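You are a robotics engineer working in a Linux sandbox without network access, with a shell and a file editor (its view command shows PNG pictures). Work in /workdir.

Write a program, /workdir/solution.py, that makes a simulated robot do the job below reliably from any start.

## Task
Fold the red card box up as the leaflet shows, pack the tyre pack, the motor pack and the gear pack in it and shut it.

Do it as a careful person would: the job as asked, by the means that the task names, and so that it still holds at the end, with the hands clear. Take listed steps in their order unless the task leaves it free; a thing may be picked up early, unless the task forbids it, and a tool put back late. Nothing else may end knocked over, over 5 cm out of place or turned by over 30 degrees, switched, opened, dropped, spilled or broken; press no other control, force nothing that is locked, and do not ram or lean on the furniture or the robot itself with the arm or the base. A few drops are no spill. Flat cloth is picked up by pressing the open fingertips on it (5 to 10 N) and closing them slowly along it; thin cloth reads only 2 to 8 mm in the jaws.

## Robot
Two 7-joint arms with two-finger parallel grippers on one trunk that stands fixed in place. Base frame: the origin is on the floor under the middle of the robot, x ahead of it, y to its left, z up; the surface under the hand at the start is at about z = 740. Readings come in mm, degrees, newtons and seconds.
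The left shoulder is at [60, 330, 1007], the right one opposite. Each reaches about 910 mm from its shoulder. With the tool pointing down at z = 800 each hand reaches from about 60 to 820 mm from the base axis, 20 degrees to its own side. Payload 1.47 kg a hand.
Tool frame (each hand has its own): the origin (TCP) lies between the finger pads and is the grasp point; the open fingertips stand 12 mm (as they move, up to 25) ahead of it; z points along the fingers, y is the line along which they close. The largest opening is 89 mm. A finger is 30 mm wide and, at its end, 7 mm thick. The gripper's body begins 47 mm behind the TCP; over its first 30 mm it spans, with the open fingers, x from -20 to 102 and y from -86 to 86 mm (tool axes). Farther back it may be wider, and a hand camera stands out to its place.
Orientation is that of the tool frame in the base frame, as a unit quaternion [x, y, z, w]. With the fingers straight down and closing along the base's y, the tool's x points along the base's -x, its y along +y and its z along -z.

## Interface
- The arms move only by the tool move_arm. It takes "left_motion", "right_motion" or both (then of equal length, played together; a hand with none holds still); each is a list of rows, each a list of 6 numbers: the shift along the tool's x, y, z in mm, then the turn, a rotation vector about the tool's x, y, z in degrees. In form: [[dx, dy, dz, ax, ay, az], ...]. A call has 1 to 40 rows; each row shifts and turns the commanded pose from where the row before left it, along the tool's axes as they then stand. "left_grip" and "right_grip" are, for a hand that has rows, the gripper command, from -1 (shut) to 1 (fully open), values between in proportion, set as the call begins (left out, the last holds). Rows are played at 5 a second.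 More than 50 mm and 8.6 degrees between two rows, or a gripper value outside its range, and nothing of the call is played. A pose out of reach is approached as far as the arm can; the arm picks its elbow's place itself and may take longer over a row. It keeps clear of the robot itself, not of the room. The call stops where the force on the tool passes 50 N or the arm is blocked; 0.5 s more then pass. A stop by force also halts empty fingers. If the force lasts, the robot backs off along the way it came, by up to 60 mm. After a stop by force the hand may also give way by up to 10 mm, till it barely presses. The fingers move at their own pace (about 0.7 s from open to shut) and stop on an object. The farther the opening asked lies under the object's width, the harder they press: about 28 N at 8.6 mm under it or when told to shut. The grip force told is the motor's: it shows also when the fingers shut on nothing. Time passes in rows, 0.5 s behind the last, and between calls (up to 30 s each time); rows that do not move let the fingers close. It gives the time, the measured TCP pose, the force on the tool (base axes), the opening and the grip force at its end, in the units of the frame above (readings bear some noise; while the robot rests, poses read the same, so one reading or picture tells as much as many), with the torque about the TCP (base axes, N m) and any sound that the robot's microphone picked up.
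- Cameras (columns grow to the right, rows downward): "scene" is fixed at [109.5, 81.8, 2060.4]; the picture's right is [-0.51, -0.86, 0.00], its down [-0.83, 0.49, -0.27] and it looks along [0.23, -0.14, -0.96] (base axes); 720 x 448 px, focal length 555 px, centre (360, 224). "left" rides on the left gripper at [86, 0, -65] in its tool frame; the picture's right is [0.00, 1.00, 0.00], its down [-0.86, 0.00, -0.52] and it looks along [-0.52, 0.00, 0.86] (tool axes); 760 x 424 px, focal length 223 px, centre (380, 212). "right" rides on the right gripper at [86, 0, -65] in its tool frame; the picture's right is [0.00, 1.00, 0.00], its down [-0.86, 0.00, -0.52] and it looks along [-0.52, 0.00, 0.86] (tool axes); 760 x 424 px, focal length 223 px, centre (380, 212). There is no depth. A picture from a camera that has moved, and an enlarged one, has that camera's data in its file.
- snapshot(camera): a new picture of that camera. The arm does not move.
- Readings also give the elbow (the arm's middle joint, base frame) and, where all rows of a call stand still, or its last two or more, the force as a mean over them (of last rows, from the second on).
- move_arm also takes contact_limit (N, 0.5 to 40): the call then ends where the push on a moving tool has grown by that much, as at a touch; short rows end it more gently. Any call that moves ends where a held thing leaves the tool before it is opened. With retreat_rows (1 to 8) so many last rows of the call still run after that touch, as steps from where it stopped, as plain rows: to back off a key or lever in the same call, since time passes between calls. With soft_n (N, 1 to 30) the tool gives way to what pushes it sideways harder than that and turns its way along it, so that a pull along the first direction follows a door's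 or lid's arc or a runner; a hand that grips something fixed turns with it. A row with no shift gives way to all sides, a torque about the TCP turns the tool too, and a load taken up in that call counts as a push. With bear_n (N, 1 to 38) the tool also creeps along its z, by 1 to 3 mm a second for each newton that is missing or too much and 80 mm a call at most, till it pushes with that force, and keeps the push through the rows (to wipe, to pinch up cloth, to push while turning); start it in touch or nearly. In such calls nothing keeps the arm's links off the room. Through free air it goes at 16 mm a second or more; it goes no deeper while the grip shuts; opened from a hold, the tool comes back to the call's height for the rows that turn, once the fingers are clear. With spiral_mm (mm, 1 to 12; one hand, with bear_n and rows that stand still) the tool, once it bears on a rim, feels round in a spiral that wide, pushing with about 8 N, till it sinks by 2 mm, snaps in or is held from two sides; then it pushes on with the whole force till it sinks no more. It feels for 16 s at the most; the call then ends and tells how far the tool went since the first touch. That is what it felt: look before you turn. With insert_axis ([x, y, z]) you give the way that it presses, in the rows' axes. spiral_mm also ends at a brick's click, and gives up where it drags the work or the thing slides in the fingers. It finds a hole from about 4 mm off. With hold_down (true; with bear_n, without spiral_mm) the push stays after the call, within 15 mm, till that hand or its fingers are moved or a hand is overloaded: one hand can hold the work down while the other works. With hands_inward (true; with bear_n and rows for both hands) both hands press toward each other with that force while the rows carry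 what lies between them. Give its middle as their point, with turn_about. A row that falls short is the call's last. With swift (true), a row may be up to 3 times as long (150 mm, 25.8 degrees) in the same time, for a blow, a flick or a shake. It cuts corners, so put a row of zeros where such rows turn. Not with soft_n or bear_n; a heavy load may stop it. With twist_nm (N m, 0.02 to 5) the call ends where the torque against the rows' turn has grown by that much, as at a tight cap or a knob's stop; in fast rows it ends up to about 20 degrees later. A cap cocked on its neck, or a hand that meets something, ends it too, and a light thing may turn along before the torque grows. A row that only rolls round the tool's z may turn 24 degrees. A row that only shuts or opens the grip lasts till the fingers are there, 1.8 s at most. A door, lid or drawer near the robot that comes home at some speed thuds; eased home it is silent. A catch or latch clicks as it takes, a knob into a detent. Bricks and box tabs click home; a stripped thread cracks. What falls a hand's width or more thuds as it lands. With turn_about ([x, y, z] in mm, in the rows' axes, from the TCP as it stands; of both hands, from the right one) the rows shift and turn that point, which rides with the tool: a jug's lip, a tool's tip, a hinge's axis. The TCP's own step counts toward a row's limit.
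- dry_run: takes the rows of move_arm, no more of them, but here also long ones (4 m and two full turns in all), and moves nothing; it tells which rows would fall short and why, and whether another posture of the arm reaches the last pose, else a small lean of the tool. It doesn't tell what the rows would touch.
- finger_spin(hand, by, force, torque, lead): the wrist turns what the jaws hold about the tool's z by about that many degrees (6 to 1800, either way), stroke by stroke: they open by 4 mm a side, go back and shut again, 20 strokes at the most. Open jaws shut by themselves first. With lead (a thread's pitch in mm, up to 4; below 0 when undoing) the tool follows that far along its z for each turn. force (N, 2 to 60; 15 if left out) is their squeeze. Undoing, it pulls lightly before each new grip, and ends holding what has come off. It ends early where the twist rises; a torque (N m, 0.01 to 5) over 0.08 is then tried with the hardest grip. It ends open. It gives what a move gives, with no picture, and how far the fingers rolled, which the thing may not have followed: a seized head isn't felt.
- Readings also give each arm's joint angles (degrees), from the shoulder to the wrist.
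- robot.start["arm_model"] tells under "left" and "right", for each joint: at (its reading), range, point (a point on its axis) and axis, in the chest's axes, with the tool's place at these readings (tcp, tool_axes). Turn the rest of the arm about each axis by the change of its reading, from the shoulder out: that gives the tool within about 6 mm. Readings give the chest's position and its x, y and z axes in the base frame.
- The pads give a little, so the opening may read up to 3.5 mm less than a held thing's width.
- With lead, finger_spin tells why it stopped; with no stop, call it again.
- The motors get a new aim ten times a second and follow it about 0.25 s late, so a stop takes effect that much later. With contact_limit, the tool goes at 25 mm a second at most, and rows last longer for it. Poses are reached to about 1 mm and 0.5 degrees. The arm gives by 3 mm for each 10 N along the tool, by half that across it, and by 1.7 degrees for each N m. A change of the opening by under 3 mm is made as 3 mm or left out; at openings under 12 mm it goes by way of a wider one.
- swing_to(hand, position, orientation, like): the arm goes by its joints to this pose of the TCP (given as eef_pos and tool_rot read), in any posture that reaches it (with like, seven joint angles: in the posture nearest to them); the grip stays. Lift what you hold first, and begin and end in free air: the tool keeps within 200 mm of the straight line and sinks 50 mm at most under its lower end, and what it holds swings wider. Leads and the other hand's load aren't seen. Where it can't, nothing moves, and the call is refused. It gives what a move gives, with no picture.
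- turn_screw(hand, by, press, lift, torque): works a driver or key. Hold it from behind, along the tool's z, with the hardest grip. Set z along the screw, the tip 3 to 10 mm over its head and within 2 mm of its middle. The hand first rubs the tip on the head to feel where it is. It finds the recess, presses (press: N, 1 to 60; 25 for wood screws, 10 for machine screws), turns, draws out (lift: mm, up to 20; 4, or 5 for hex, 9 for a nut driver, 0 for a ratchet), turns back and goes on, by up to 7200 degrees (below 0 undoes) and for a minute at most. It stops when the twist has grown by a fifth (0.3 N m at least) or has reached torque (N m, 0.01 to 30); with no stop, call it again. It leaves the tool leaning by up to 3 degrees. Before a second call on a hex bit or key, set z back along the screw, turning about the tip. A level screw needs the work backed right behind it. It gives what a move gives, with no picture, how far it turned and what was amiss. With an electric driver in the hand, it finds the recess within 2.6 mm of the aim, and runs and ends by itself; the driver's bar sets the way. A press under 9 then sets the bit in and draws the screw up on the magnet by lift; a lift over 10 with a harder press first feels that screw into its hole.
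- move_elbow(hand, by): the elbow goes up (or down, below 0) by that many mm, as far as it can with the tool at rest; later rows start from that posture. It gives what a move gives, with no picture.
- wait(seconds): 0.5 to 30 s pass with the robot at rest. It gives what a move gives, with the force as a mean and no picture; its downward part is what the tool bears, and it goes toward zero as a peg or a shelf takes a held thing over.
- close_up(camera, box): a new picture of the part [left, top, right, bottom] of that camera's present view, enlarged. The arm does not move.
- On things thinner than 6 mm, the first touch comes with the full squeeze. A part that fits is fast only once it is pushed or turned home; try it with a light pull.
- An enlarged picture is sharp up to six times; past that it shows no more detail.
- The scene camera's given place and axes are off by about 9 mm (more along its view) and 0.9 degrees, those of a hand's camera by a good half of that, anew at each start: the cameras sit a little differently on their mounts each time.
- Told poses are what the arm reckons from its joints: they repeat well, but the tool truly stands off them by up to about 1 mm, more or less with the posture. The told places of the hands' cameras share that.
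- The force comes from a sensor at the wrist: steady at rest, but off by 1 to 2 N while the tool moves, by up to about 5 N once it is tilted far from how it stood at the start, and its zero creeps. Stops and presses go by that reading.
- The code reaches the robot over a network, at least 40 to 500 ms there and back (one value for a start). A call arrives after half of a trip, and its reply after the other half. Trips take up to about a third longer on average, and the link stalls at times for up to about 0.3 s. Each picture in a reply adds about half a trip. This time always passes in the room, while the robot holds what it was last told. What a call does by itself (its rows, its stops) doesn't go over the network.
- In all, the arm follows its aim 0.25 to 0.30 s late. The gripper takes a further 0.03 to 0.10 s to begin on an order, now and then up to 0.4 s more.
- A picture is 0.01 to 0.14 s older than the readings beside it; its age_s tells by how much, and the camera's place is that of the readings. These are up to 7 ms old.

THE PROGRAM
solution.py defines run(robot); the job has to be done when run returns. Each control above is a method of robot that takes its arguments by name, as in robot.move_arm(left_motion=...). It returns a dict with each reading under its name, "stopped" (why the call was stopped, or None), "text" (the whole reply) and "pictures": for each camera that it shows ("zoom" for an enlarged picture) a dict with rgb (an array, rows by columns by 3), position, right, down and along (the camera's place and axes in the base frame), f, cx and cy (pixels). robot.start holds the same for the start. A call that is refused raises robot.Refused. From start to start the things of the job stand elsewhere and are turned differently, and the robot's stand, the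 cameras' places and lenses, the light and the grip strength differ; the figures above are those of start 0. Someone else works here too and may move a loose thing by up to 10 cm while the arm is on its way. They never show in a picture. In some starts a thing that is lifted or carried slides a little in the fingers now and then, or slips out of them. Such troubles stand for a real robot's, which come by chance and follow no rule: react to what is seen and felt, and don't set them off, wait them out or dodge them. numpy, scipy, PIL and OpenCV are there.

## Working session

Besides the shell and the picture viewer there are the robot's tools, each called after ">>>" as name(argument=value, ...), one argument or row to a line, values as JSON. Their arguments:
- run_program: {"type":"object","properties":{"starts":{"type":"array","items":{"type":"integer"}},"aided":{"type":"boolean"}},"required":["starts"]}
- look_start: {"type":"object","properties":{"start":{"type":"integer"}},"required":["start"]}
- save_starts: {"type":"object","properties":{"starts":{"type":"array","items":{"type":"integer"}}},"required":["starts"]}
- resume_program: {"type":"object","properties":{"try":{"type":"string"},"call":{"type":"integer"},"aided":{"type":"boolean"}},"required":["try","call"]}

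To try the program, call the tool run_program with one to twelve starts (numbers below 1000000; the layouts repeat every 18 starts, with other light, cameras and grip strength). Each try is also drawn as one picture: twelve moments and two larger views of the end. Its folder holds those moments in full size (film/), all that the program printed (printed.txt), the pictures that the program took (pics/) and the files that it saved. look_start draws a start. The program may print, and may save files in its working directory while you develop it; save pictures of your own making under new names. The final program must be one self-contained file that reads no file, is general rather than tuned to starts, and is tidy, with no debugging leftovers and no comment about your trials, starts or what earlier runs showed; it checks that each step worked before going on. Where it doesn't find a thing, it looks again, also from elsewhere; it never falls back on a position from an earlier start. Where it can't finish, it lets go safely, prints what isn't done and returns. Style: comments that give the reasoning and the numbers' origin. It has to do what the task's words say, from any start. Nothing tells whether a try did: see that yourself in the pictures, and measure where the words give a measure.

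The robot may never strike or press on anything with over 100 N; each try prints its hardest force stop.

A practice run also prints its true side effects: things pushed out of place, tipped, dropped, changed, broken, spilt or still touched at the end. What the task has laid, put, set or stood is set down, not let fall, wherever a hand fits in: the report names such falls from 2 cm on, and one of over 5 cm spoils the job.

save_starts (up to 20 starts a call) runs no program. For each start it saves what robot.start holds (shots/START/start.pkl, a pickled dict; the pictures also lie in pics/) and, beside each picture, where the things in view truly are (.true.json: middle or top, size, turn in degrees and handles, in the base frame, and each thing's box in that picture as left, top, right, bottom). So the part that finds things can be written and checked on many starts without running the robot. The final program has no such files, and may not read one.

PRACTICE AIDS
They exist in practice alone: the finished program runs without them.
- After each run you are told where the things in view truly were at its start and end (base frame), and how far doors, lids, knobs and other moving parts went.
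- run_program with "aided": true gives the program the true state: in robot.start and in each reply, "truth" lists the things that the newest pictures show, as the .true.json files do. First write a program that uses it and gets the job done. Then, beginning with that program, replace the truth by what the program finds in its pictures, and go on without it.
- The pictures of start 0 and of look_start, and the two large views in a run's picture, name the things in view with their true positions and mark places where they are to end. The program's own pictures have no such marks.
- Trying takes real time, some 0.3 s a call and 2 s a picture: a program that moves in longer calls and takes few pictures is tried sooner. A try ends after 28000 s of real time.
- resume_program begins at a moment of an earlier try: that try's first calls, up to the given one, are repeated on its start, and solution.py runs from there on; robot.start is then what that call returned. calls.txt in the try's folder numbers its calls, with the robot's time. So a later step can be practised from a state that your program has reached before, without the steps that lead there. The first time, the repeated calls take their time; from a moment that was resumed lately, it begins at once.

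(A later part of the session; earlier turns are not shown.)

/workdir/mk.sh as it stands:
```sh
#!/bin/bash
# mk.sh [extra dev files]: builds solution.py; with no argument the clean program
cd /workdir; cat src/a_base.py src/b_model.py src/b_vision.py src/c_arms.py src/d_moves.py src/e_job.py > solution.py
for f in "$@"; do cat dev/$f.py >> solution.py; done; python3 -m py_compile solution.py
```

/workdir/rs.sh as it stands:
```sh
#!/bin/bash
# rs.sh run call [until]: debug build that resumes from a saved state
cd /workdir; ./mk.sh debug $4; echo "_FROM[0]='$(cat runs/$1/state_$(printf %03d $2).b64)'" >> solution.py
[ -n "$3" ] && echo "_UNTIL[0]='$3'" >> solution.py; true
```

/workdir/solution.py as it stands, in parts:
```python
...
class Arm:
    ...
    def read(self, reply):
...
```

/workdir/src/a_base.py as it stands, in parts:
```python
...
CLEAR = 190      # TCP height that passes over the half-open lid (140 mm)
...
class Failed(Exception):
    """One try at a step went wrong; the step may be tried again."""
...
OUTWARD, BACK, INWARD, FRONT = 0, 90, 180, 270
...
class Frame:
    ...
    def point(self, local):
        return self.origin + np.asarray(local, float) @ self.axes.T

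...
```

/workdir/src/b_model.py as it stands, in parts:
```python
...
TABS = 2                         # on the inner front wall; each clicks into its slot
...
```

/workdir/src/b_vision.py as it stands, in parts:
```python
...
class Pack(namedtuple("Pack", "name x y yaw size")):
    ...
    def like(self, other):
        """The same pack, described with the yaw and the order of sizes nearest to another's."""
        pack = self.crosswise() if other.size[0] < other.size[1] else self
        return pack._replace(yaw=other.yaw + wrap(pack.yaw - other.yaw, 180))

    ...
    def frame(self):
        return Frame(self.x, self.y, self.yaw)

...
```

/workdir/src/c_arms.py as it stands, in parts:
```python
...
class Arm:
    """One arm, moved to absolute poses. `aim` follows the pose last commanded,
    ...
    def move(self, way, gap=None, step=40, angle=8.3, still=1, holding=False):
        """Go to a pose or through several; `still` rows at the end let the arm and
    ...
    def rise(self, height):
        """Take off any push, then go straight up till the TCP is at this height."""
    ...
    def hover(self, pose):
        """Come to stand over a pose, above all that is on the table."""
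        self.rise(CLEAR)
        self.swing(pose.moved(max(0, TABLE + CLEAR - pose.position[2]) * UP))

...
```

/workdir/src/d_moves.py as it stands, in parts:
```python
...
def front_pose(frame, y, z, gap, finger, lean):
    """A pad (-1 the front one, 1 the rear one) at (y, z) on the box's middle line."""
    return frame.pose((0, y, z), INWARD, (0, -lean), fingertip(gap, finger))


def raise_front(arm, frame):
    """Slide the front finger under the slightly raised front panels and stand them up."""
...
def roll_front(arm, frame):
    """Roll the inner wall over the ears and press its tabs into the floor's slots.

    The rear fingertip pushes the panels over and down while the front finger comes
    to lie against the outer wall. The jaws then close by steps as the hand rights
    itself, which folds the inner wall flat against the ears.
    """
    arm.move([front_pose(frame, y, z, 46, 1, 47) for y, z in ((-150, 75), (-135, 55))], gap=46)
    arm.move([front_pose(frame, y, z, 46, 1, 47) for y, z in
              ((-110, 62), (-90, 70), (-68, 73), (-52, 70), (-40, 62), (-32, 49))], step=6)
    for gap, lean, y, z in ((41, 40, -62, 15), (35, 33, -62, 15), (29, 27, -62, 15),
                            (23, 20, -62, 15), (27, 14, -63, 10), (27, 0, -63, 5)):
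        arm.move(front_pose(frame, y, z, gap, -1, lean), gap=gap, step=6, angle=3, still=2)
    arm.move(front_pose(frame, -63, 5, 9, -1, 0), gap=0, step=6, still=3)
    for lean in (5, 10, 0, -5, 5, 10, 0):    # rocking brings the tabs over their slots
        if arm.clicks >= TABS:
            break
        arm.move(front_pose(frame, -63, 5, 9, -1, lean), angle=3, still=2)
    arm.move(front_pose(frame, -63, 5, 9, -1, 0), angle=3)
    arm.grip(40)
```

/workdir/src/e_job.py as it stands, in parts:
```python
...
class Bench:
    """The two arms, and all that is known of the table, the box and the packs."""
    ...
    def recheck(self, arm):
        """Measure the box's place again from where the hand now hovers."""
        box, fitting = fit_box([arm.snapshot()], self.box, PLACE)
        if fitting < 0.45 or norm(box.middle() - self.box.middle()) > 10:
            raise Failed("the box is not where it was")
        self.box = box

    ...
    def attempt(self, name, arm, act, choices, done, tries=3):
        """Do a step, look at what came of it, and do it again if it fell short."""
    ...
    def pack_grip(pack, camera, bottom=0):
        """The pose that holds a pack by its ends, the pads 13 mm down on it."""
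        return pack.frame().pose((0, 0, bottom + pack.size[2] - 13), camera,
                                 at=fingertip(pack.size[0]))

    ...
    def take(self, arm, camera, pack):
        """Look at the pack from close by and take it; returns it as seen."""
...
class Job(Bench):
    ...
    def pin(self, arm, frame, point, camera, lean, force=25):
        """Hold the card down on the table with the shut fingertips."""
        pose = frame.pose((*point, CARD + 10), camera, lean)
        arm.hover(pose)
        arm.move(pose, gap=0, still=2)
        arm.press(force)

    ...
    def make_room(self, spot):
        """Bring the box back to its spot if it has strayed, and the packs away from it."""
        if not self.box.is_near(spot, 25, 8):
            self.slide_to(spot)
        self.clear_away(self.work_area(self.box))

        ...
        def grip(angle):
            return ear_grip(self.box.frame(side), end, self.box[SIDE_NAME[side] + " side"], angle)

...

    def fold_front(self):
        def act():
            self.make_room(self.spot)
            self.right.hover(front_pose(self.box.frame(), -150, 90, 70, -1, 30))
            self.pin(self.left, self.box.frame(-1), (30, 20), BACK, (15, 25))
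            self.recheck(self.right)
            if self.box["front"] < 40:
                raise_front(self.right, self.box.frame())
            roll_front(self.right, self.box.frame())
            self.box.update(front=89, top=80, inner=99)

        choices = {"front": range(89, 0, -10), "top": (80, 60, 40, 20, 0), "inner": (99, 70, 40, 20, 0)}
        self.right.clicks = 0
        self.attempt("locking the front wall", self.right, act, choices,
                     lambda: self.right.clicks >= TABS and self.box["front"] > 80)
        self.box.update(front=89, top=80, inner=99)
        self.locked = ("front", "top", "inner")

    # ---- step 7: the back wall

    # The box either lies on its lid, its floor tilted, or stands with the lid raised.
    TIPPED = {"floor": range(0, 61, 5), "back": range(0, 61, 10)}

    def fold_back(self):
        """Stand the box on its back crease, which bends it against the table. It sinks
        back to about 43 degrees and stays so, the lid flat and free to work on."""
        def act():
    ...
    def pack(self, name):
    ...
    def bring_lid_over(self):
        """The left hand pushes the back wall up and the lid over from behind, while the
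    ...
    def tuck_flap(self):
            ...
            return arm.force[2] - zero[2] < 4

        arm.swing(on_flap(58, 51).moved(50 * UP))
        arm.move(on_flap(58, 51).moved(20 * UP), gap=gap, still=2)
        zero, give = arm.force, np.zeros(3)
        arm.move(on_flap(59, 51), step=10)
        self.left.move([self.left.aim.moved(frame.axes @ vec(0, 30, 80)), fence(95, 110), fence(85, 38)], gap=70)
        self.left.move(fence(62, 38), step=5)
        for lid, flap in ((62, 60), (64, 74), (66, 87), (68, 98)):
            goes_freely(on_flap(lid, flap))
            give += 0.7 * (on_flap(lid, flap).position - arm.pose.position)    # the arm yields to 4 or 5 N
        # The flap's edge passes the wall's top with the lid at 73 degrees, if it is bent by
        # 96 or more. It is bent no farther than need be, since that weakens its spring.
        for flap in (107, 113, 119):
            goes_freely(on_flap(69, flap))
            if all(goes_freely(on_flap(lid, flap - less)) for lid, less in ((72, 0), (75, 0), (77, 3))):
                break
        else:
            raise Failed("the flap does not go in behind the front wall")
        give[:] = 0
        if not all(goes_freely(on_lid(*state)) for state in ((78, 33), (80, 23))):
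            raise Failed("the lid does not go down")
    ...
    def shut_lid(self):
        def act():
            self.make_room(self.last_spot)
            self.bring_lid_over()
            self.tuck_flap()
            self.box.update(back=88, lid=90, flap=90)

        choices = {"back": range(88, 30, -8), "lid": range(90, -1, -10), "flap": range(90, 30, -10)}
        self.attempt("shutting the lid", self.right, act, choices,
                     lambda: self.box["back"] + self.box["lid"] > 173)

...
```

```bash
cd /workdir; cat runs/047_start11/log.txt | cut -c1-190; awk '$1>=472' runs/047_start11/trace.txt | sed -E 's/ (typa|mopa|gepa)=\([^)]*\)//g' | cut -c1-170
```

```text
[458] == shut the lid
[461]   recheck q0.78 392 -0 270 err [-1.1  0.7 -0.1]
[464]   press right [ 0.9 -1.4 12.9] z 64.6
[478] !! shutting the lid: sabotage
[487]   look q0.66 371 2 270 err [ 0.1  0.7 -0. ] floo=0 fron=89 top=80 inne=99 back=55(51) lid=33(38) flap=136(50) Rsi=92 Rfrea=84(90) Rbaea=84(87) Rwi=98 Lsi=88 Lfrea=79(90) Lbaea=83(86) L
[490]     poor fit 0.61 371 2 270 err [-0.4  1.1 -0.3]
[490]   recheck q0.61 371 2 270 err [-0.4  1.1 -0.3]
[493]   press right [ 0.6 -1.2 11.7] z 64.9
[524]   look q0.84 364 4 270 err [-1.3 -0.9 -0.3] floo=0 fron=89 top=80(83) inne=99 back=84(87) lid=95 flap=49(85) Rsi=94(90) Rfrea=84(90) Rbaea=84(89) Rwi=98 Lsi=90 Lfrea=79(90) Lbaea=78(89
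[524] end t=1020 FINAL flap=85 lid=93 back=87 inne=97 fron=89
472 move_ l L[491.7 -25.5 57.2] F[-0.4 0.1 -0.7] g69.8 Rbaea=90 flap=56 back=90
473 move_ l L[469.1 -25.7 57.5] F[1.4 0. 0.2] g70.6 recabo=(390, 1, -89, 0) flap=58 lid=58 back=91
474 move_ r R[328.8 -25.5 114.8] F[-0.2 0.4 0.8] g24.2 flap=63 lid=61
475 move_ r R[329.9 -24.1 106.7] F[-1.4 0.9 1.4] g24.2 recabo=(391, 1, -89, 0) flap=74 lid=64 back=90
476 move_ r R[331.1 -24.4 100.4] F[-2.7 1.3 1.4] g24.6 flap=82 lid=67
477 move_ r R[331.1 -25.1 96.3] F[-2.8 2.3 1.6] g24.6 flap=84 lid=69
478 move_ r R[332.1 -25.2 92.5] F[-2.9 1.8 1.1] g24.6 flap=90 lid=70
479 move_ r R[334.2 -26.5 190.4] F[0.9 -0.1 0.2] g24.2 recabo=(373, 1, -90, 0) Rbaea=88 flap=50 lid=42 back=68 Lbaea=87
480 move_ l L[468.5 -25.4 190.4] F[-0.4 0.2 -0.6] g69.8 recabo=(371, 1, -90, 0) Rbaea=87 lid=38 back=51
481 swing l L[339.8 380.3 284.2] F[-0.5 0.2 -0.9] g69.8
482 swing r R[420. 13.3 236.4] F[0.1 0.3 0. ] g24.2 Lbaea=86
483 move_ r R[419.9 13.1 236.2] F[0.1 0.4 0. ] g88.9
485 swing r R[419.5 -144.8 197.9] F[0.1 0.5 0.8] g88.9
487 swing r R[340.2 -379.7 285. ] F[-0.1 0.2 -0.2] g88.9
488 swing l L[498.5 36.5 189.7] F[-0.5 0.2 -0.6] g69.8
489 swing r R[298.3 -28.1 189.5] F[1. -0.2 -0.5] g88.9
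491 move_ r R[298.2 -28.4 78.3] F[0.8 -0.1 -0.4] g0.0
492 move_ r R[298.8 -27.6 64.9] F[-0.5 -2.6 11.2] g0.0 recabo=(372, 2, -90, 0)
493 move_ r R[298.7 -27.6 64.9] F[0.6 -1.2 11.7] g0.0
494 move_ l L[498.3 36.2 153. ] F[-0.5 0.3 -0.6] g0.0 R[298.7 -27.6 64.9] F[0.6 -1.3 11.7] g0.0
495 move_ l L[384.6 36.5 104.9] F[-1.5 -0.1 -0.5] g0.0 R[298.5 -27.5 64.8] F[0.2 -1.1 11.6] g0.0 flap=49 lid=62 Lbaea=89
496 move_ r R[297.3 -30.4 88.3] F[-1.2 -1.1 -0.4] g0.0 recabo=(373, 2, -88, 0) flap=34 back=86
497 move_ r R[257.1 -29.9 138.9] F[0.9 -0.1 -0.4] g0.0 flap=38 back=87
498 swing r R[310.9 -22.4 174.3] F[0.7 -0.3 -0.2] g0.0 lid=61
499 move_ r R[310.1 -23. 144.1] F[1.2 0. -0.6] g24.2
500 move_ r R[309.5 -23. 122.6] F[0.9 -0.7 0.1] g24.2 flap=51 lid=62
501 move_ l L[470.3 -23.4 56.9] F[-0.4 -0.1 -0.3] g69.8 Rbaea=89 flap=52 back=86
502 move_ l L[447.7 -23.4 56.9] F[1.7 -0.7 -0.6] g70.6 recabo=(367, 4, -90, 0) flap=64 lid=60 back=87
503 move_ r R[307.2 -22.5 114.6] F[-0.9 0.3 1. ] g24.2 flap=67 lid=63
504 move_ r R[309.1 -22.5 107. ] F[-1.4 0.6 1.1] g24.2 flap=78 lid=66
505 move_ r R[309.6 -22.5 99.6] F[-1.6 -0.3 1.2] g24.2 flap=85 lid=69 back=86
506 move_ r R[309.7 -22.6 95.7] F[-2.3 0.5 1.1] g24.6 flap=87 lid=70 back=87
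507 move_ r R[311.5 -22.5 93.7] F[-2.9 0.6 1.1] g24.6 flap=92 lid=71 back=86
508 move_ r R[310.8 -22.5 87. ] F[-2.6 -0.2 0.8] g24.6 recabo=(368, 4, -90, 0) flap=94 lid=74
509 move_ r R[309.4 -22.6 81.8] F[-2.6 0.8 0.9] g24.6 flap=92 lid=77 back=87
510 move_ r R[308.9 -22.3 78.4] F[-0.8 -0.2 2. ] g25.0 lid=79 back=86
511 move_ r R[312.2 -22.9 79.8] F[0.9 -0.5 0.3] g24.2 recabo=(366, 4, -90, 0) flap=91 lid=81
512 move_ r R[314.6 -22. 81. ] F[0.7 -0.7 2.3] g24.2 recabo=(365, 4, -90, 0) lid=82
513 move_ l L[485.5 -23.4 168.9] F[-0.5 0. -0.7] g69.8 lid=83
514 move_ l L[485.4 -23.2 190.4] F[-0.6 0.2 -0.7] g69.8
515 swing l L[339.2 380.4 283.8] F[-0.2 0. -0.3] g69.8
516 move_ r R[321.8 -22.2 69.4] F[-1.5 -2.4 8.5] g24.2 Rwi=96 flap=85 lid=93 back=87 top=83
517 wait R[322.1 -22. 69.4] F[-0.7 -2. 7.8] g24.2 recabo=(365, 5, -90, 0) Rsi=90
518 move_ r R[321.3 -22.7 190. ] F[0.3 0.1 -0.3] g24.2
519 swing r R[398.7 15.1 235.5] F[0.3 0. -0.7] g24.2 Lsi=89 Lwi=95
520 move_ r R[398.9 15.2 236.4] F[0.5 0. -0.2] g88.9
522 swing r R[398.5 -142.2 198. ] F[0.1 0.8 0. ] g88.9
524 swing r R[339.9 -380. 284.6] F[0.4 0. -0.6] g88.9
```

```bash
cd /workdir; python3 - <<'EOF'
p='src/e_job.py'; s=open(p).read()
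s=s.replace('''            self.make_room(self.last_spot)
            self.bring_lid_over()''','''            if self.box["lid"] < 50:    # farther over, it covers the walls by which the box is moved
                self.make_room(self.last_spot)
            self.bring_lid_over()''').replace('''        choices = {"back": range(88, 30, -8), "lid": range(90, -1, -10), "flap": range(90, 30, -10)}
''','''        choices = {"back": range(88, 30, -8), "lid": range(90, -1, -10)}
''')
open(p,'w').write(s)
EOF
./rs.sh 046_start11 458; sed -i 's/for flap in (107, 113, 119):/for flap in (88, 96, 104):/; s/((62, 60), (64, 74), (66, 87), (68, 98))/((62, 60), (64, 74), (66, 82), (68, 85))/' solution.py
```

```text
(no output)
```

>>> resume_program(
  try="046_start11",
  call=458,
  aided=true,
)

```text
start 11: the program ran to its end; ended at 977 s after 44 calls; force stops 0; side effects: none; picture: runs/048_start11/film.png
truly, at the start (base frame, mm): red card box middle [460.0, 82.0, 741.0], turned -90.0 degrees; tyre pack middle [387.0, -100.0, 751.0], turned 141.0 degrees; red card box inside top [462.0, 82.0, 743.0], turned -90.0 degrees; motor pack middle [476.0, 269.0, 752.0], turned -117.0 degrees; gear pack middle [412.0, 325.0, 750.0], turned 105.0 degrees; red card box right front ear middle [376.0, -24.0, 741.0], turned to -0.0 degrees (shut 90.0, open 0.0); red card box right side middle [460.0, -25.0, 741.0], turned to 0.0 degrees (shut 90.0, open 0.0); red card box left front ear middle [377.0, 190.0, 741.0], turned to -0.0 degrees (shut 90.0, open 0.0); red card box left side middle [461.0, 189.0, 741.0], turned to 0.0 degrees (shut 90.0, open 0.0); red card box front wall middle [378.0, 83.0, 741.0], turned to -0.0 degrees (shut 90.0, open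 0.0); red card box wall top middle [354.0, 83.0, 741.0], turned to -0.0 degrees (shut 90.0, open 0.0); red card box inner wall middle [331.0, 83.0, 741.0], turned to 0.0 degrees (shut 90.0, open 0.0); red card box right back ear middle [541.0, -25.0, 741.0], turned to 0.0 degrees (shut 90.0, open 0.0); red card box left back ear middle [542.0, 189.0, 741.0], turned to 0.0 degrees (shut 90.0, open 0.0); red card box back wall middle [543.0, 82.0, 741.0], turned to -0.0 degrees (shut 90.0, open 0.0); red card box right lid wing middle [622.0, -16.0, 741.0], turned to 0.0 degrees (shut 90.0, open 0.0)
truly, at the end (base frame, mm): red card box middle [389.0, 0.0, 741.0], turned -90.0 degrees; tyre pack middle [391.0, -39.0, 754.0], turned -179.0 degrees; red card box inside top [391.0, 0.0, 743.0], turned -90.0 degrees; motor pack middle [390.0, 5.0, 755.0], turned -179.0 degrees; gear pack middle [389.0, 50.0, 753.0], turned -180.0 degrees; scrap tray middle [520.0, 450.0, 751.0], turned -93.0 degrees; red card box left side middle [388.0, 87.0, 762.0], turned to 89.0 degrees (shut 90.0, open 0.0); red card box right side middle [389.0, -86.0, 762.0], turned to 90.6 degrees (shut 90.0, open 0.0); red card box left lid wing middle [393.0, 81.0, 768.0], turned to 95.0 degrees (shut 90.0, open 0.0); red card box right lid wing middle [394.0, -80.0, 768.0], turned to 96.3 degrees (shut 90.0, open 0.0); red card box left back ear middle [447.0, 64.0, 762.0], turned to 89.2 degrees (shut 90.0, open 0.0); red card box right back ear middle [448.0, -62.0, 762.0], turned to 89.3 degrees (shut 90.0, open 0.0)
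truly, parts that move: red card box right front ear turns from 90 (shut) to 0 (open) degrees: -0 at the start, -0 to -0 on the way, -0 at the end; red card box right side turns from 90 (shut) to 0 (open) degrees: 0 at the start, 0 to 90.6 on the way, 90.6 at the end; red card box left front ear turns from 90 (shut) to 0 (open) degrees: -0 at the start, -0 to -0 on the way, -0 at the end; red card box left side turns from 90 (shut) to 0 (open) degrees: 0 at the start, 0 to 89 on the way, 89 at the end; red card box front wall turns from 90 (shut) to 0 (open) degrees: -0 at the start, -0 to 89.5 on the way, 89.3 at the end; red card box wall top turns from 90 (shut) to 0 (open) degrees: -0 at the start, -0 to 82.4 on the way, 82.4 at the end; red card box inner wall turns from 90 (shut) to 0 (open) degrees: 0 at the start, 0 to 97.1 on the way, 96.8 at the end; red card box right back ear turns from 90 (shut) to 0 (open) degrees: 0 at the start, 0 to 90 on the way, 89.3 at the end
```

```bash
cd /workdir; cat runs/048_start11/log.txt | cut -c1-130; awk '$1>=476' runs/048_start11/trace.txt | sed -E 's/ (typa|mopa|gepa)=\([^)]*\)//g; s/ L\[[^]]*\] F\[[^]]*\] g[0-9.]*//' | cut -c1-130 | head -32
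```

```text
[458] == shut the lid
[461]   recheck q0.80 391 -1 270 err [-1.6  0.4 -0.1]
[464]   press right [-0.5  0.3 11.1] z 64.7
[484]     stop stopped in row 3 (right hand): the held thing left the tool; the commanded pose is now the
[502]   look q0.84 388 -0 270 err [-1.  -0.1  0.4] floo=0 fron=89 top=80 inne=99 back=84(87) lid=95 flap=90(86) Rsi=94(91) Rfrea=8
[502] end t=977 FINAL flap=86 lid=93 back=87 inne=97 fron=89
476 move_ r R[330.2 -25.1 100.9] F[-2.3 1.6 1.4] g24.2 flap=80 lid=66
477 move_ r R[329.9 -24.9 95.8] F[-2.6 0.3 1.6] g24.6 recabo=(391, 0, -89, 0) flap=82 lid=69
478 move_ r R[330.6 -25.1 93.9] F[-3. 1.2 1.5] g24.6 flap=85 lid=70
479 move_ r R[329.7 -25.6 88.3] F[-2.8 1.7 1.1] g24.6 lid=72
480 move_ r R[328.2 -25.1 83.8] F[-3.6 0.4 5.9] g25.7 lid=73
481 move_ r R[332.4 -25.4 92.8] F[-3.7 2.2 1. ] g24.6 flap=89 lid=70
482 move_ r R[331.4 -25.6 87.3] F[-3.8 1.3 2.5] g24.6 recabo=(392, 0, -89, 0) lid=72
483 move_ r R[330.1 -25.2 83.5] F[-5.5 -1.6 9. ] g26.1 flap=88 lid=73 back=89
484 move_ r R[332.5 -25.1 91.6] F[-2.2 0.2 1.1] g24.2 Rbaea=89 Lbaea=89 flap=86 lid=72 STOP
485 move_ r R[335.7 -25.3 91.6] F[-4.1 1.8 1.5] g24.6 recabo=(393, 0, -89, 0) flap=93 back=88
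486 move_ r R[335.3 -25.8 85.7] F[-3.5 1.8 0.7] g24.6 recabo=(393, -1, -89, 0) flap=94 lid=75
487 move_ r R[334.9 -26.1 79.3] F[-3.3 0.6 0.9] g24.6 Rbaea=90 flap=95 lid=77 back=89
488 move_ r R[333.8 -26.1 76.3] F[-2.6 0.9 0.8] g24.6 Lbaea=90 flap=96 lid=78
489 move_ r R[334.9 -25.3 79.4] F[0.4 -0.6 0. ] g24.2 recabo=(389, 0, -90, 0) Rbaea=89 Lbaea=89 flap=91 lid=82 back=86
490 move_ r R[336.8 -25.3 80.5] F[0.3 -0.7 2. ] g24.2 recabo=(388, 0, -90, 0) lid=83
491 move_ l
492 move_ l
493 swing l
494 move_ r R[344.6 -25.6 69.6] F[-2.1 -3. 9.9] g24.2 recabo=(389, 0, -90, 0) Lsi=89 Rwi=96 Lwi=95 flap=86 lid=93 back=87
495 wait R[345. -25.3 69.5] F[-1.4 -2.2 9.2] g24.6
496 move_ r R[344.4 -25.9 190.4] F[0.3 0.1 -0.2] g24.2
497 swing r R[419.5 12.7 236. ] F[0.2 0. -0.4] g24.2
498 move_ r R[419.5 12.6 236. ] F[0.2 0.2 -0.3] g88.9
500 swing r R[419.4 -145. 198.1] F[0.4 0.7 0.3] g88.9
502 swing r R[340.2 -380.5 284.3] F[0.2 0. -0.6] g88.9
```

```bash
cd /workdir; cat > dev/sab2.py <<'EOF'
def _sab(fname, arm_of, nth, cls=None):
    f0 = globals()[fname]; c = [0]
    def f(arm, *a):
        c[0] += 1
        if c[0] > 1: return f0(arm, *a)
        mv = arm.move; n = [0]
        def m(*a, **k):
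            n[0] += 1; mv(*a, **k)
            if n[0] == nth: raise Failed('sabotage')
        arm.move = m
        try: f0(arm, *a)
        finally: del arm.move
    globals()[fname] = f
_sab('roll_front', None, 8)
_mv = Arm.move; _e = [0]
def _m2(s, way, *a, **k):
    if k.get('holding') and len(way) == 21 and not _e[0]:
        _e[0] = 1; _mv(s, way[:17], *a, **k); s.grip(30); raise Failed('sabotage ear')
    return _mv(s, way, *a, **k)
Arm.move = _m2
EOF
./rs.sh 046_start11 133 "fold the right back ear" sab2
```

```text
(no output)
```

>>> resume_program(
  try="046_start11",
  call=133,
  aided=true,
)

```text
start 11: the program ran to its end; ended at 526 s after 138 calls; force stops 0; side effects: none; picture: runs/049_start11/film.png
truly, at the start (base frame, mm): red card box middle [460.0, 82.0, 741.0], turned -90.0 degrees; tyre pack middle [387.0, -100.0, 751.0], turned 141.0 degrees; red card box inside top [462.0, 82.0, 743.0], turned -90.0 degrees; motor pack middle [476.0, 269.0, 752.0], turned -117.0 degrees; gear pack middle [412.0, 325.0, 750.0], turned 105.0 degrees; red card box right front ear middle [376.0, -24.0, 741.0], turned to -0.0 degrees (shut 90.0, open 0.0); red card box right side middle [460.0, -25.0, 741.0], turned to 0.0 degrees (shut 90.0, open 0.0); red card box left front ear middle [377.0, 190.0, 741.0], turned to -0.0 degrees (shut 90.0, open 0.0); red card box left side middle [461.0, 189.0, 741.0], turned to 0.0 degrees (shut 90.0, open 0.0); red card box front wall middle [378.0, 83.0, 741.0], turned to -0.0 degrees (shut 90.0, open 0.0); red card box wall top middle [354.0, 83.0, 741.0], turned to -0.0 degrees (shut 90.0, open 0.0); red card box inner wall middle [331.0, 83.0, 741.0], turned to 0.0 degrees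 (shut 90.0, open 0.0); red card box right back ear middle [541.0, -25.0, 741.0], turned to 0.0 degrees (shut 90.0, open 0.0); red card box left back ear middle [542.0, 189.0, 741.0], turned to 0.0 degrees (shut 90.0, open 0.0); red card box back wall middle [543.0, 82.0, 741.0], turned to -0.0 degrees (shut 90.0, open 0.0); red card box right lid wing middle [622.0, -16.0, 741.0], turned to 0.0 degrees (shut 90.0, open 0.0)
truly, at the end (base frame, mm): red card box middle [424.0, -4.0, 741.0], turned -90.0 degrees; tyre pack middle [388.0, -208.0, 751.0], turned 179.0 degrees; red card box inside top [425.0, -4.0, 743.0], turned -90.0 degrees; motor pack middle [476.0, 269.0, 752.0], turned -117.0 degrees; gear pack middle [412.0, 325.0, 750.0], turned 105.0 degrees; scrap tray middle [520.0, 450.0, 751.0], turned -93.0 degrees; red card box right side middle [424.0, -91.0, 762.0], turned to 88.6 degrees (shut 90.0, open 0.0); red card box left side middle [423.0, 84.0, 762.0], turned to 87.8 degrees (shut 90.0, open 0.0); red card box right front ear middle [364.0, -65.0, 763.0], turned to 86.0 degrees (shut 90.0, open 0.0); red card box left front ear middle [364.0, 58.0, 763.0], turned to 86.1 degrees (shut 90.0, open 0.0); red card box right back ear middle [504.0, -98.0, 762.0], turned to -18.5 degrees (shut 90.0, open 0.0); red card box left back ear middle [504.0, 90.0, 762.0], turned to -15.1 degrees (shut 90.0, open 0.0); red card box inner wall middle [353.0, -4.0, 794.0], turned to 27.0 degrees (shut 90.0, open 0.0)
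truly, parts that move: red card box right front ear turns from 90 (shut) to 0 (open) degrees: -0 at the start, -39.3 to 144.6 on the way, 86 at the end; red card box right side turns from 90 (shut) to 0 (open) degrees: 0 at the start, 0 to 149 on the way, 88.6 at the end; red card box left front ear turns from 90 (shut) to 0 (open) degrees: -0 at the start, -32.5 to 144.8 on the way, 86.1 at the end; red card box left side turns from 90 (shut) to 0 (open) degrees: 0 at the start, 0 to 147.5 on the way, 87.8 at the end; red card box front wall turns from 90 (shut) to 0 (open) degrees: -0 at the start, -0 to 90.9 on the way, 52.1 at the end; red card box wall top turns from 90 (shut) to 0 (open) degrees: -0 at the start, -0 to 98.3 on the way, 56.4 at the end; red card box inner wall turns from 90 (shut) to 0 (open) degrees: 0 at the start, 0 to 55.9 on the way, 27 at the end; red card box right back ear turns from 90 (shut) to 0 (open) degrees: 0 at the start, -39.2 to 0.1 on the way, -18.5 at the end
folding the left front ear: sabotage ear
folding the left front ear: a finger came down on the card's edge
locking the front wall: sabotage
locking the front wall: the box is not where it was
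locking the front wall: the box is not where it was
Stopped: locking the front wall did not work. Not done: lock the front wall.
```

```bash
cd /workdir; cat runs/049_start11/log.txt | cut -c1-170
```

```text
[133] == fold the left front ear
[138]   press right [-2.   1.  24.7] z 29.7
[139]   recheck q0.74 417 -1 269 err [-1.2  1.5 -0.7]
[144] !! folding the left front ear: sabotage ear
[154]   look q0.90 417 -2 269 err [-0.5  1.4  0.3] Rsi=88 Rfrea=86 Rbaea=-20 Lsi=83 Lfrea=-16(58) Lbaea=-18
[159]   press right [-2.8 -0.1 27. ] z 30.1
[160]   recheck q0.70 417 -1 269 err [-1.1  1.1  0.4]
[162] !! folding the left front ear: a finger came down on the card's edge
[172]   look q0.83 417 -1 269 err [-1.   1.6  0.4] Rsi=89 Rfrea=86 Rbaea=-20 Lsi=87 Lfrea=-16(55) Lbaea=-18
[177]   press right [-2.4  1.2 24.5] z 30.0
[178]   recheck q0.65 418 -1 269 err [-1.2  1.  -0.5]
[196]   look q0.87 417 -1 270 err [-0.5  1.2  0. ] Rsi=89 Rfrea=86 Rbaea=-20 Lsi=86 Lfrea=86 Lbaea=-18
[196] == start the front wall
[198]   recheck q0.91 418 -1 270 err [-0.1  0.9  0. ]
[213]   look q0.89 418 -1 270 err [-0.6  1.3  0.1] fron=20 Rsi=89 Rfrea=86 Rbaea=-19 Lsi=87 Lfrea=86 Lbaea=-16
[213] == lock the front wall
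[218]   press left [-2.2 -0.9 25. ] z 29.9
[219]   recheck q0.75 420 -1 270 err [-0.6  2.1  0.2]
[227]     stop stopped in row 5 (right hand): the held thing left the tool; the commanded pose is now the
[232] !! locking the front wall: sabotage
[242]   look q0.74 421 -2 270 err [-1.3  1.3  0.2] fron=84(52) top=4(56) inne=4(27) Rsi=90 Rfrea=86 Rbaea=-18 Lsi=88 Lfrea=86 Lbaea=-15
[248]   press left [-1.7 -0.8 24.7] z 29.8
[249]     poor fit 0.56 408 -2 270 err [-14.7   1.    0.4]
[249] !! locking the front wall: the box is not where it was
[257]   look q0.72 421 -2 270 err [-1.7  0.8  0.1] fron=84(52) top=4(56) inne=4(27) Rsi=89 Rfrea=86 Rbaea=-19 Lsi=89 Lfrea=86 Lbaea=-15
[262]   press left [-3.1  0.5 25.5] z 29.9
[263]     poor fit 0.56 409 -2 270 err [-14.6   1.8   0.3]
[263] !! locking the front wall: the box is not where it was
[271]   look q0.73 422 -3 270 err [-1.8  0.9  0.1] fron=84(52) top=3(56) inne=3(27) Rsi=89 Rfrea=86 Rbaea=-19 Lsi=88 Lfrea=86 Lbaea=-16
[271] !! Stopped: locking the front wall did not work. Not done: lock the front wall.
[271] end t=526 FINAL fron=52 inne=27 back=0 lid=-0
```

```bash
cd /workdir; python3 - <<'EOF'
p='src/e_job.py'; s=open(p).read()
a=s.index("    def fold_front(self):"); b=s.index("    # ---- step 7")
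s=s[:a]+'''    def fold_front(self):
        locked, sprung_back = {"front": 89, "top": 80, "inner": 99}, {"front": 52, "top": 55, "inner": 27}

        def act():
            self.make_room(self.spot)
            self.right.hover(front_pose(self.box.frame(), -150, 90, 70, -1, 30))
            self.pin(self.left, self.box.frame(-1), (30, 20), BACK, (15, 25))
            self.recheck(self.right)
            if self.box["front"] < 40:
                raise_front(self.right, self.box.frame())
            self.box.update(sprung_back)
            roll_front(self.right, self.box.frame())
            self.box.update(locked)

        choices = {"top": (80, 55, 30, 0), "inner": (99, 60, 27, 0), "front": range(89, 0, -10)}
        self.attempt("locking the front wall", self.right, act, choices,
                     lambda: self.right.clicks >= TABS and self.box["front"] > 80)
        self.box.update(locked)
        self.locked = tuple(locked)

'''+s[b:]
open(p,'w').write(s)
p='src/d_moves.py'; s=open(p).read()
s=s.replace('''    arm.move([front_pose(frame, y, z, 46, 1, 47) for y, z in ((-150, 75), (-135, 55))], gap=46)
''','''    arm.clicks = 0
    arm.move([front_pose(frame, y, z, 46, 1, 47) for y, z in ((-150, 75), (-135, 55))], gap=46)
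''')
s=s.replace('''    arm.grip(40)
''','''    arm.grip(40)
    if arm.clicks < TABS:
        raise Failed("the tabs were not heard to click")
''')
open(p,'w').write(s)
EOF
./rs.sh 049_start11 213 "fold the right back ear" sab2
```

```text
(no output)
```

>>> resume_program(
  try="049_start11",
  call=80,
  aided=true,
)

```text
start 11: the program ran to its end; ended at 314 s after 80 calls; force stops 0; side effects: none; picture: runs/050_start11/film.png
truly, at the start (base frame, mm): red card box middle [460.0, 82.0, 741.0], turned -90.0 degrees; tyre pack middle [387.0, -100.0, 751.0], turned 141.0 degrees; red card box inside top [462.0, 82.0, 743.0], turned -90.0 degrees; motor pack middle [476.0, 269.0, 752.0], turned -117.0 degrees; gear pack middle [412.0, 325.0, 750.0], turned 105.0 degrees; red card box right front ear middle [376.0, -24.0, 741.0], turned to -0.0 degrees (shut 90.0, open 0.0); red card box right side middle [460.0, -25.0, 741.0], turned to 0.0 degrees (shut 90.0, open 0.0); red card box left front ear middle [377.0, 190.0, 741.0], turned to -0.0 degrees (shut 90.0, open 0.0); red card box left side middle [461.0, 189.0, 741.0], turned to 0.0 degrees (shut 90.0, open 0.0); red card box front wall middle [378.0, 83.0, 741.0], turned to -0.0 degrees (shut 90.0, open 0.0); red card box wall top middle [354.0, 83.0, 741.0], turned to -0.0 degrees (shut 90.0, open 0.0); red card box inner wall middle [331.0, 83.0, 741.0], turned to 0.0 degrees (shut 90.0, open 0.0); red card box right back ear middle [541.0, -25.0, 741.0], turned to 0.0 degrees (shut 90.0, open 0.0); red card box left back ear middle [542.0, 189.0, 741.0], turned to 0.0 degrees (shut 90.0, open 0.0); red card box back wall middle [543.0, 82.0, 741.0], turned to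 -0.0 degrees (shut 90.0, open 0.0); red card box right lid wing middle [622.0, -16.0, 741.0], turned to 0.0 degrees (shut 90.0, open 0.0)
truly, at the end (base frame, mm): red card box middle [419.0, -2.0, 741.0], turned -90.0 degrees; tyre pack middle [388.0, -208.0, 751.0], turned 179.0 degrees; red card box inside top [421.0, -2.0, 743.0], turned -90.0 degrees; motor pack middle [476.0, 269.0, 752.0], turned -117.0 degrees; gear pack middle [412.0, 325.0, 750.0], turned 105.0 degrees; scrap tray middle [520.0, 450.0, 751.0], turned -93.0 degrees; red thumb nut middle [540.0, 587.0, 791.0], turned -90.0 degrees; red card box right front ear middle [336.0, -96.0, 762.0], turned to -18.5 degrees (shut 90.0, open 0.0); red card box left front ear middle [336.0, 106.0, 742.0], turned to 0.1 degrees (shut 90.0, open 0.0); red card box right side middle [419.0, -89.0, 762.0], turned to 88.3 degrees (shut 90.0, open 0.0); red card box left side middle [420.0, 106.0, 742.0], turned to 0.2 degrees (shut 90.0, open 0.0); drive gear middle [540.0, 628.0, 764.0], turned -84.0 degrees; red card box right back ear middle [499.0, -97.0, 762.0], turned to -18.5 degrees (shut 90.0, open 0.0); gearbox cover middle [540.0, 655.0, 767.0], turned -90.0 degrees; red card box left back ear middle [502.0, 105.0, 742.0], turned to 0.2 degrees (shut 90.0, open 0.0)
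truly, parts that move: red card box right front ear turns from 90 (shut) to 0 (open) degrees: -0 at the start, -39.3 to -0 on the way, -18.5 at the end; red card box right side turns from 90 (shut) to 0 (open) degrees: 0 at the start, 0 to 149 on the way, 88.3 at the end; red card box left front ear turns from 90 (shut) to 0 (open) degrees: -0 at the start, -0 to 0.1 on the way, 0.1 at the end; red card box left side turns from 90 (shut) to 0 (open) degrees: 0 at the start, 0 to 0.2 on the way, 0.2 at the end; red card box front wall turns from 90 (shut) to 0 (open) degrees: -0 at the start, -0 to 0.7 on the way, 0.7 at the end; red card box wall top turns from 90 (shut) to 0 (open) degrees: -0 at the start, -0.8 to -0 on the way, -0.8 at the end; red card box inner wall turns from 90 (shut) to 0 (open) degrees: 0 at the start, -1.5 to 0 on the way, -1.3 at the end; red card box right back ear turns from 90 (shut) to 0 (open) degrees: 0 at the start, -39.2 to 0.1 on the way, -18.5 at the end
locking the front wall: sabotage
locking the front wall: the box is not where it was
locking the front wall: the tabs were not heard to click
Stopped: locking the front wall did not work. Not done: lock the front wall.
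```

```bash
cd /workdir; head -3 runs/049_start11/calls.txt | cut -c1-100; tail -1 runs/049_start11/calls.txt | cut -c1-100; cat runs/050_start11/log.txt | cut -c1-170
```

```text
1 2.0 s swing_to
2 3.3 s swing_to
3 3.3 s snapshot
271 526.2 s swing_to
[213] == lock the front wall
[218]   press left [-2.3 -1.  25.6] z 30.0
[219]     poor fit 0.49 410 0 270 err [-7.8  1.4 -0.2]
[219]   recheck q0.49 410 0 270 err [-7.8  1.4 -0.2]
[231] !! locking the front wall: sabotage
[241]   look q0.67 416 3 269 err [-0.9  2.5 -0.8] fron=40(0) top=1 inne=29(-0) Rsi=87 Rfrea=86(-19) Rbaea=-18 Lsi=79(0) Lfrea=86(0) Lbaea=-16(0)
[246]   press left [-2.6 -0.8 25.4] z 29.7
[247]     poor fit 0.40 415 1 270 err [-3.4  2.3 -0. ]
[247] !! locking the front wall: the box is not where it was
[255]   look q0.74 417 1 270 err [-0.7  1.9 -0.5] fron=-12(0) top=17(-0) inne=16(-0) Rsi=88 Rfrea=85(-19) Rbaea=-19 Lsi=76(0) Lfrea=86(0) Lbaea=-13(0)
[260]   press left [-2.3 -0.4 25.1] z 29.9
[261]     poor fit 0.56 414 0 270 err [-5.2  2.4 -0. ]
[261]   recheck q0.56 414 0 270 err [-5.2  2.4 -0. ]
[283] !! locking the front wall: the tabs were not heard to click
[293]   look q0.68 418 0 269 err [-0.6  2.2 -0.6] fron=2 top=14(-1) inne=46(-1) Rsi=88 Rfrea=85(-18) Rbaea=-19 Lsi=76(0) Lfrea=86(0) Lbaea=-11(0)
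[293] !! Stopped: locking the front wall did not work. Not done: lock the front wall.
[293] end t=314 FINAL fron=1 back=0 inne=-1 lid=-0 flap=-0
```

>>> resume_program(
  try="049_start11",
  call=213,
  aided=true,
)

```text
start 11: the program ran to its end; ended at 532 s after 61 calls; force stops 0; side effects: none; picture: runs/051_start11/film.png
truly, at the start (base frame, mm): red card box middle [460.0, 82.0, 741.0], turned -90.0 degrees; tyre pack middle [387.0, -100.0, 751.0], turned 141.0 degrees; red card box inside top [462.0, 82.0, 743.0], turned -90.0 degrees; motor pack middle [476.0, 269.0, 752.0], turned -117.0 degrees; gear pack middle [412.0, 325.0, 750.0], turned 105.0 degrees; red card box right front ear middle [376.0, -24.0, 741.0], turned to -0.0 degrees (shut 90.0, open 0.0); red card box right side middle [460.0, -25.0, 741.0], turned to 0.0 degrees (shut 90.0, open 0.0); red card box left front ear middle [377.0, 190.0, 741.0], turned to -0.0 degrees (shut 90.0, open 0.0); red card box left side middle [461.0, 189.0, 741.0], turned to 0.0 degrees (shut 90.0, open 0.0); red card box front wall middle [378.0, 83.0, 741.0], turned to -0.0 degrees (shut 90.0, open 0.0); red card box wall top middle [354.0, 83.0, 741.0], turned to -0.0 degrees (shut 90.0, open 0.0); red card box inner wall middle [331.0, 83.0, 741.0], turned to 0.0 degrees (shut 90.0, open 0.0); red card box right back ear middle [541.0, -25.0, 741.0], turned to 0.0 degrees (shut 90.0, open 0.0); red card box left back ear middle [542.0, 189.0, 741.0], turned to 0.0 degrees (shut 90.0, open 0.0); red card box back wall middle [543.0, 82.0, 741.0], turned to -0.0 degrees (shut 90.0, open 0.0); red card box right lid wing middle [622.0, -16.0, 741.0], turned to 0.0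 degrees (shut 90.0, open 0.0)
truly, at the end (base frame, mm): tyre pack middle [388.0, -208.0, 751.0], turned 179.0 degrees; motor pack middle [476.0, 269.0, 752.0], turned -117.0 degrees; gear pack middle [412.0, 325.0, 750.0], turned 105.0 degrees; scrap tray middle [520.0, 450.0, 751.0], turned -93.0 degrees; red thumb nut middle [540.0, 587.0, 791.0], turned -90.0 degrees; drive gear middle [540.0, 628.0, 764.0], turned -84.0 degrees; gearbox cover middle [540.0, 655.0, 767.0], turned -90.0 degrees; red card box left back ear middle [503.0, 90.0, 762.0], turned to -15.1 degrees (shut 90.0, open 0.0)
truly, parts that move: red card box right front ear turns from 90 (shut) to 0 (open) degrees: -0 at the start, -0 to 93 on the way, 86 at the end; red card box right side turns from 90 (shut) to 0 (open) degrees: 0 at the start, 0 to 90.2 on the way, 89.8 at the end; red card box left front ear turns from 90 (shut) to 0 (open) degrees: -0 at the start, -16.1 to 144.8 on the way, 89.5 at the end; red card box left side turns from 90 (shut) to 0 (open) degrees: 0 at the start, 0 to 90.2 on the way, 89.7 at the end; red card box front wall turns from 90 (shut) to 0 (open) degrees: -0 at the start, -0 to 90.8 on the way, 89.4 at the end; red card box wall top turns from 90 (shut) to 0 (open) degrees: -0 at the start, -0 to 98.5 on the way, 80.5 at the end; red card box inner wall turns from 90 (shut) to 0 (open) degrees: 0 at the start, 0 to 108.6 on the way, 98.3 at the end; red card box right back ear turns from 90 (shut) to 0 (open) degrees: 0 at the start, -18.6 to 0 on the way, -18.4 at the end
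locking the front wall: sabotage
```

```bash
cd /workdir; cat runs/051_start11/log.txt | cut -c1-170
```

```text
[213] == lock the front wall
[218]   press left [-2.3 -0.4 25. ] z 29.8
[219]   recheck q0.74 420 -1 270 err [-0.6  2.2  0.1]
[227]     stop stopped in row 5 (right hand): the held thing left the tool; the commanded pose is now the
[232] !! locking the front wall: sabotage
[233]     stop stopped in row 3 (right hand): the held thing left the tool; the commanded pose is now the
[243]   look q0.85 419 -0 270 err [-0.7  1.5 -0.1] fron=52 top=74(56) inne=9(27) Rsi=89 Rfrea=86 Rbaea=-19 Lsi=88 Lfrea=86 Lbaea=-15
[248]   press left [-2.3 -0.8 24.9] z 29.7
[249]     poor fit 0.60 421 -1 270 err [-0.9  1.6  0. ]
[249]   recheck q0.60 421 -1 270 err [-0.9  1.6  0. ]
[253]     stop stopped in row 5 (right hand): the held thing left the tool; the commanded pose is now the
[262]     heard click, click
[274]   look q0.65 420 -1 270 err [-0.9  0.8 -0.3] fron=88 top=95(80) inne=114(98) Rsi=90 Rfrea=86 Rbaea=-19 Lsi=90 Lfrea=86(90) Lbaea=-15
[274] end t=532 FINAL inne=98 fron=89 back=0 lid=-0
```

```bash
cd /workdir; cat > dev/sab3.py <<'EOF'
_DROP = {'tyre': 92, 'motor': -84, 'gear': -91}
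_c0 = Bench.carry
def _c1(s, arm, camera, pack, goal, via=(), floor=0):
    if pack.name in _DROP and floor:
        x = _DROP.pop(pack.name); pack = s.take(arm, camera, pack); yaw = goal.like(pack).yaw
        arm.move(s.pack_grip(pack, camera, 48))
        for p in [*via, s.box.frame().point((x, 2, 0))[:2]]:
            arm.move(s.pack_grip(pack._replace(x=p[0], y=p[1], yaw=yaw), camera, 48))
        arm.grip(pack.size[0] + 6); arm.rise(CLEAR); s.packs[pack.name] = goal._replace(x=p[0], y=p[1])
        raise Failed('sabotage drop')
    return _c0(s, arm, camera, pack, goal, via, floor)
Bench.carry = _c1
EOF
./rs.sh 046_start11 389 "shut the lid" sab3
```

```text
(no output)
```

>>> resume_program(
  try="046_start11",
  call=389,
  aided=true,
)

```text
start 11: the program ran to its end; ended at 853 s after 47 calls; force stops 0; side effects: tyre pack was let fall 3 cm into its place; picture: runs/052_start11/film.png
truly, at the start (base frame, mm): red card box middle [460.0, 82.0, 741.0], turned -90.0 degrees; tyre pack middle [387.0, -100.0, 751.0], turned 141.0 degrees; red card box inside top [462.0, 82.0, 743.0], turned -90.0 degrees; motor pack middle [476.0, 269.0, 752.0], turned -117.0 degrees; gear pack middle [412.0, 325.0, 750.0], turned 105.0 degrees; red card box right front ear middle [376.0, -24.0, 741.0], turned to -0.0 degrees (shut 90.0, open 0.0); red card box right side middle [460.0, -25.0, 741.0], turned to 0.0 degrees (shut 90.0, open 0.0); red card box left front ear middle [377.0, 190.0, 741.0], turned to -0.0 degrees (shut 90.0, open 0.0); red card box left side middle [461.0, 189.0, 741.0], turned to 0.0 degrees (shut 90.0, open 0.0); red card box front wall middle [378.0, 83.0, 741.0], turned to -0.0 degrees (shut 90.0, open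 0.0); red card box wall top middle [354.0, 83.0, 741.0], turned to -0.0 degrees (shut 90.0, open 0.0); red card box inner wall middle [331.0, 83.0, 741.0], turned to 0.0 degrees (shut 90.0, open 0.0); red card box right back ear middle [541.0, -25.0, 741.0], turned to 0.0 degrees (shut 90.0, open 0.0); red card box left back ear middle [542.0, 189.0, 741.0], turned to 0.0 degrees (shut 90.0, open 0.0); red card box back wall middle [543.0, 82.0, 741.0], turned to -0.0 degrees (shut 90.0, open 0.0); red card box right lid wing middle [622.0, -16.0, 741.0], turned to 0.0 degrees (shut 90.0, open 0.0)
truly, at the end (base frame, mm): red card box middle [393.0, 0.0, 741.0], turned -90.0 degrees; red card box inside top [394.0, 0.0, 743.0], turned -90.0 degrees; motor pack middle [476.0, 269.0, 752.0], turned -117.0 degrees; gear pack middle [412.0, 325.0, 750.0], turned 105.0 degrees; scrap tray middle [520.0, 450.0, 751.0], turned -93.0 degrees; red card box right side middle [392.0, -87.0, 762.0], turned to 90.6 degrees (shut 90.0, open 0.0); red card box left side middle [393.0, 87.0, 762.0], turned to 88.5 degrees (shut 90.0, open 0.0); red card box left lid wing middle [522.0, 79.0, 817.0], turned to 96.2 degrees (shut 90.0, open 0.0); red card box left front ear middle [334.0, 61.0, 763.0], turned to 89.5 degrees (shut 90.0, open 0.0); red card box right back ear middle [452.0, -64.0, 762.0], turned to 86.2 degrees (shut 90.0, open 0.0); red card box left back ear middle [453.0, 63.0, 762.0], turned to 85.6 degrees (shut 90.0, open 0.0); red card box wall top middle [334.0, 0.0, 783.0], turned to 81.8 degrees (shut 90.0, open 0.0)
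truly, parts that move: red card box right front ear turns from 90 (shut) to 0 (open) degrees: -0 at the start, -0 to 92.3 on the way, 89.5 at the end; red card box right side turns from 90 (shut) to 0 (open) degrees: 0 at the start, 0 to 91.9 on the way, 90.6 at the end; red card box left front ear turns from 90 (shut) to 0 (open) degrees: -0 at the start, -16.1 to 145.2 on the way, 89.5 at the end; red card box left side turns from 90 (shut) to 0 (open) degrees: 0 at the start, 0 to 90.7 on the way, 88.5 at the end; red card box front wall turns from 90 (shut) to 0 (open) degrees: -0 at the start, -0 to 90.8 on the way, 89.3 at the end; red card box wall top turns from 90 (shut) to 0 (open) degrees: -0 at the start, -0 to 98.7 on the way, 81.8 at the end; red card box inner wall turns from 90 (shut) to 0 (open) degrees: 0 at the start, 0 to 108.7 on the way, 97.1 at the end; red card box right back ear turns from 90 (shut) to 0 (open) degrees: 0 at the start, -18.7 to 145.1 on the way, 86.2 at the end
packing the tyre pack: sabotage drop
Stopped: the tyre pack was not found. Not done: put the tyre pack in, put the motor pack in, put the gear pack in.
```

```bash
cd /workdir; cat runs/052_start11/log.txt | cut -c1-110; grep -a -o "^[0-9]* \|\(typa\|mopa\|gepa\)=([^)]*)" runs/052_start11/trace.txt | tr '\n' ' ' | sed -E 's/([0-9]+  )+([0-9]+) /\2/g' | cut -c1-1500
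```

```text
[389] == put the tyre pack in
[395]   took tyre right gap 55.4 [ 388.5 -209.3  178. ] err [-0.5 -1.3 -0. ]
[401] !! packing the tyre pack: sabotage drop
[407]   look q0.77 392 -0 270 err [-0.9 -0.2  0.1] floo=0 fron=89 top=80 inne=99 back=39 flap=48 Rsi=92 Rfrea=
[435] !! Stopped: the tyre pack was not found. Not done: put the tyre pack in, put the motor pack in, put the 
[436] end t=853 FINAL inne=97 fron=89 lid=-0 back=40 flap=49
390  typa=(388, -208, 179, 0) mopa=(476, 269, -117, 0) gepa=(412, 325, 105, 0) 395 typa=(389, -208, 178, 0) 397 typa=(395, -210, -180, 0) 398  typa=(395, -144, -180, 0) 399  typa=(395, -92, -180, 0) 400  typa=(395, -103, 180, 90) 436 
```

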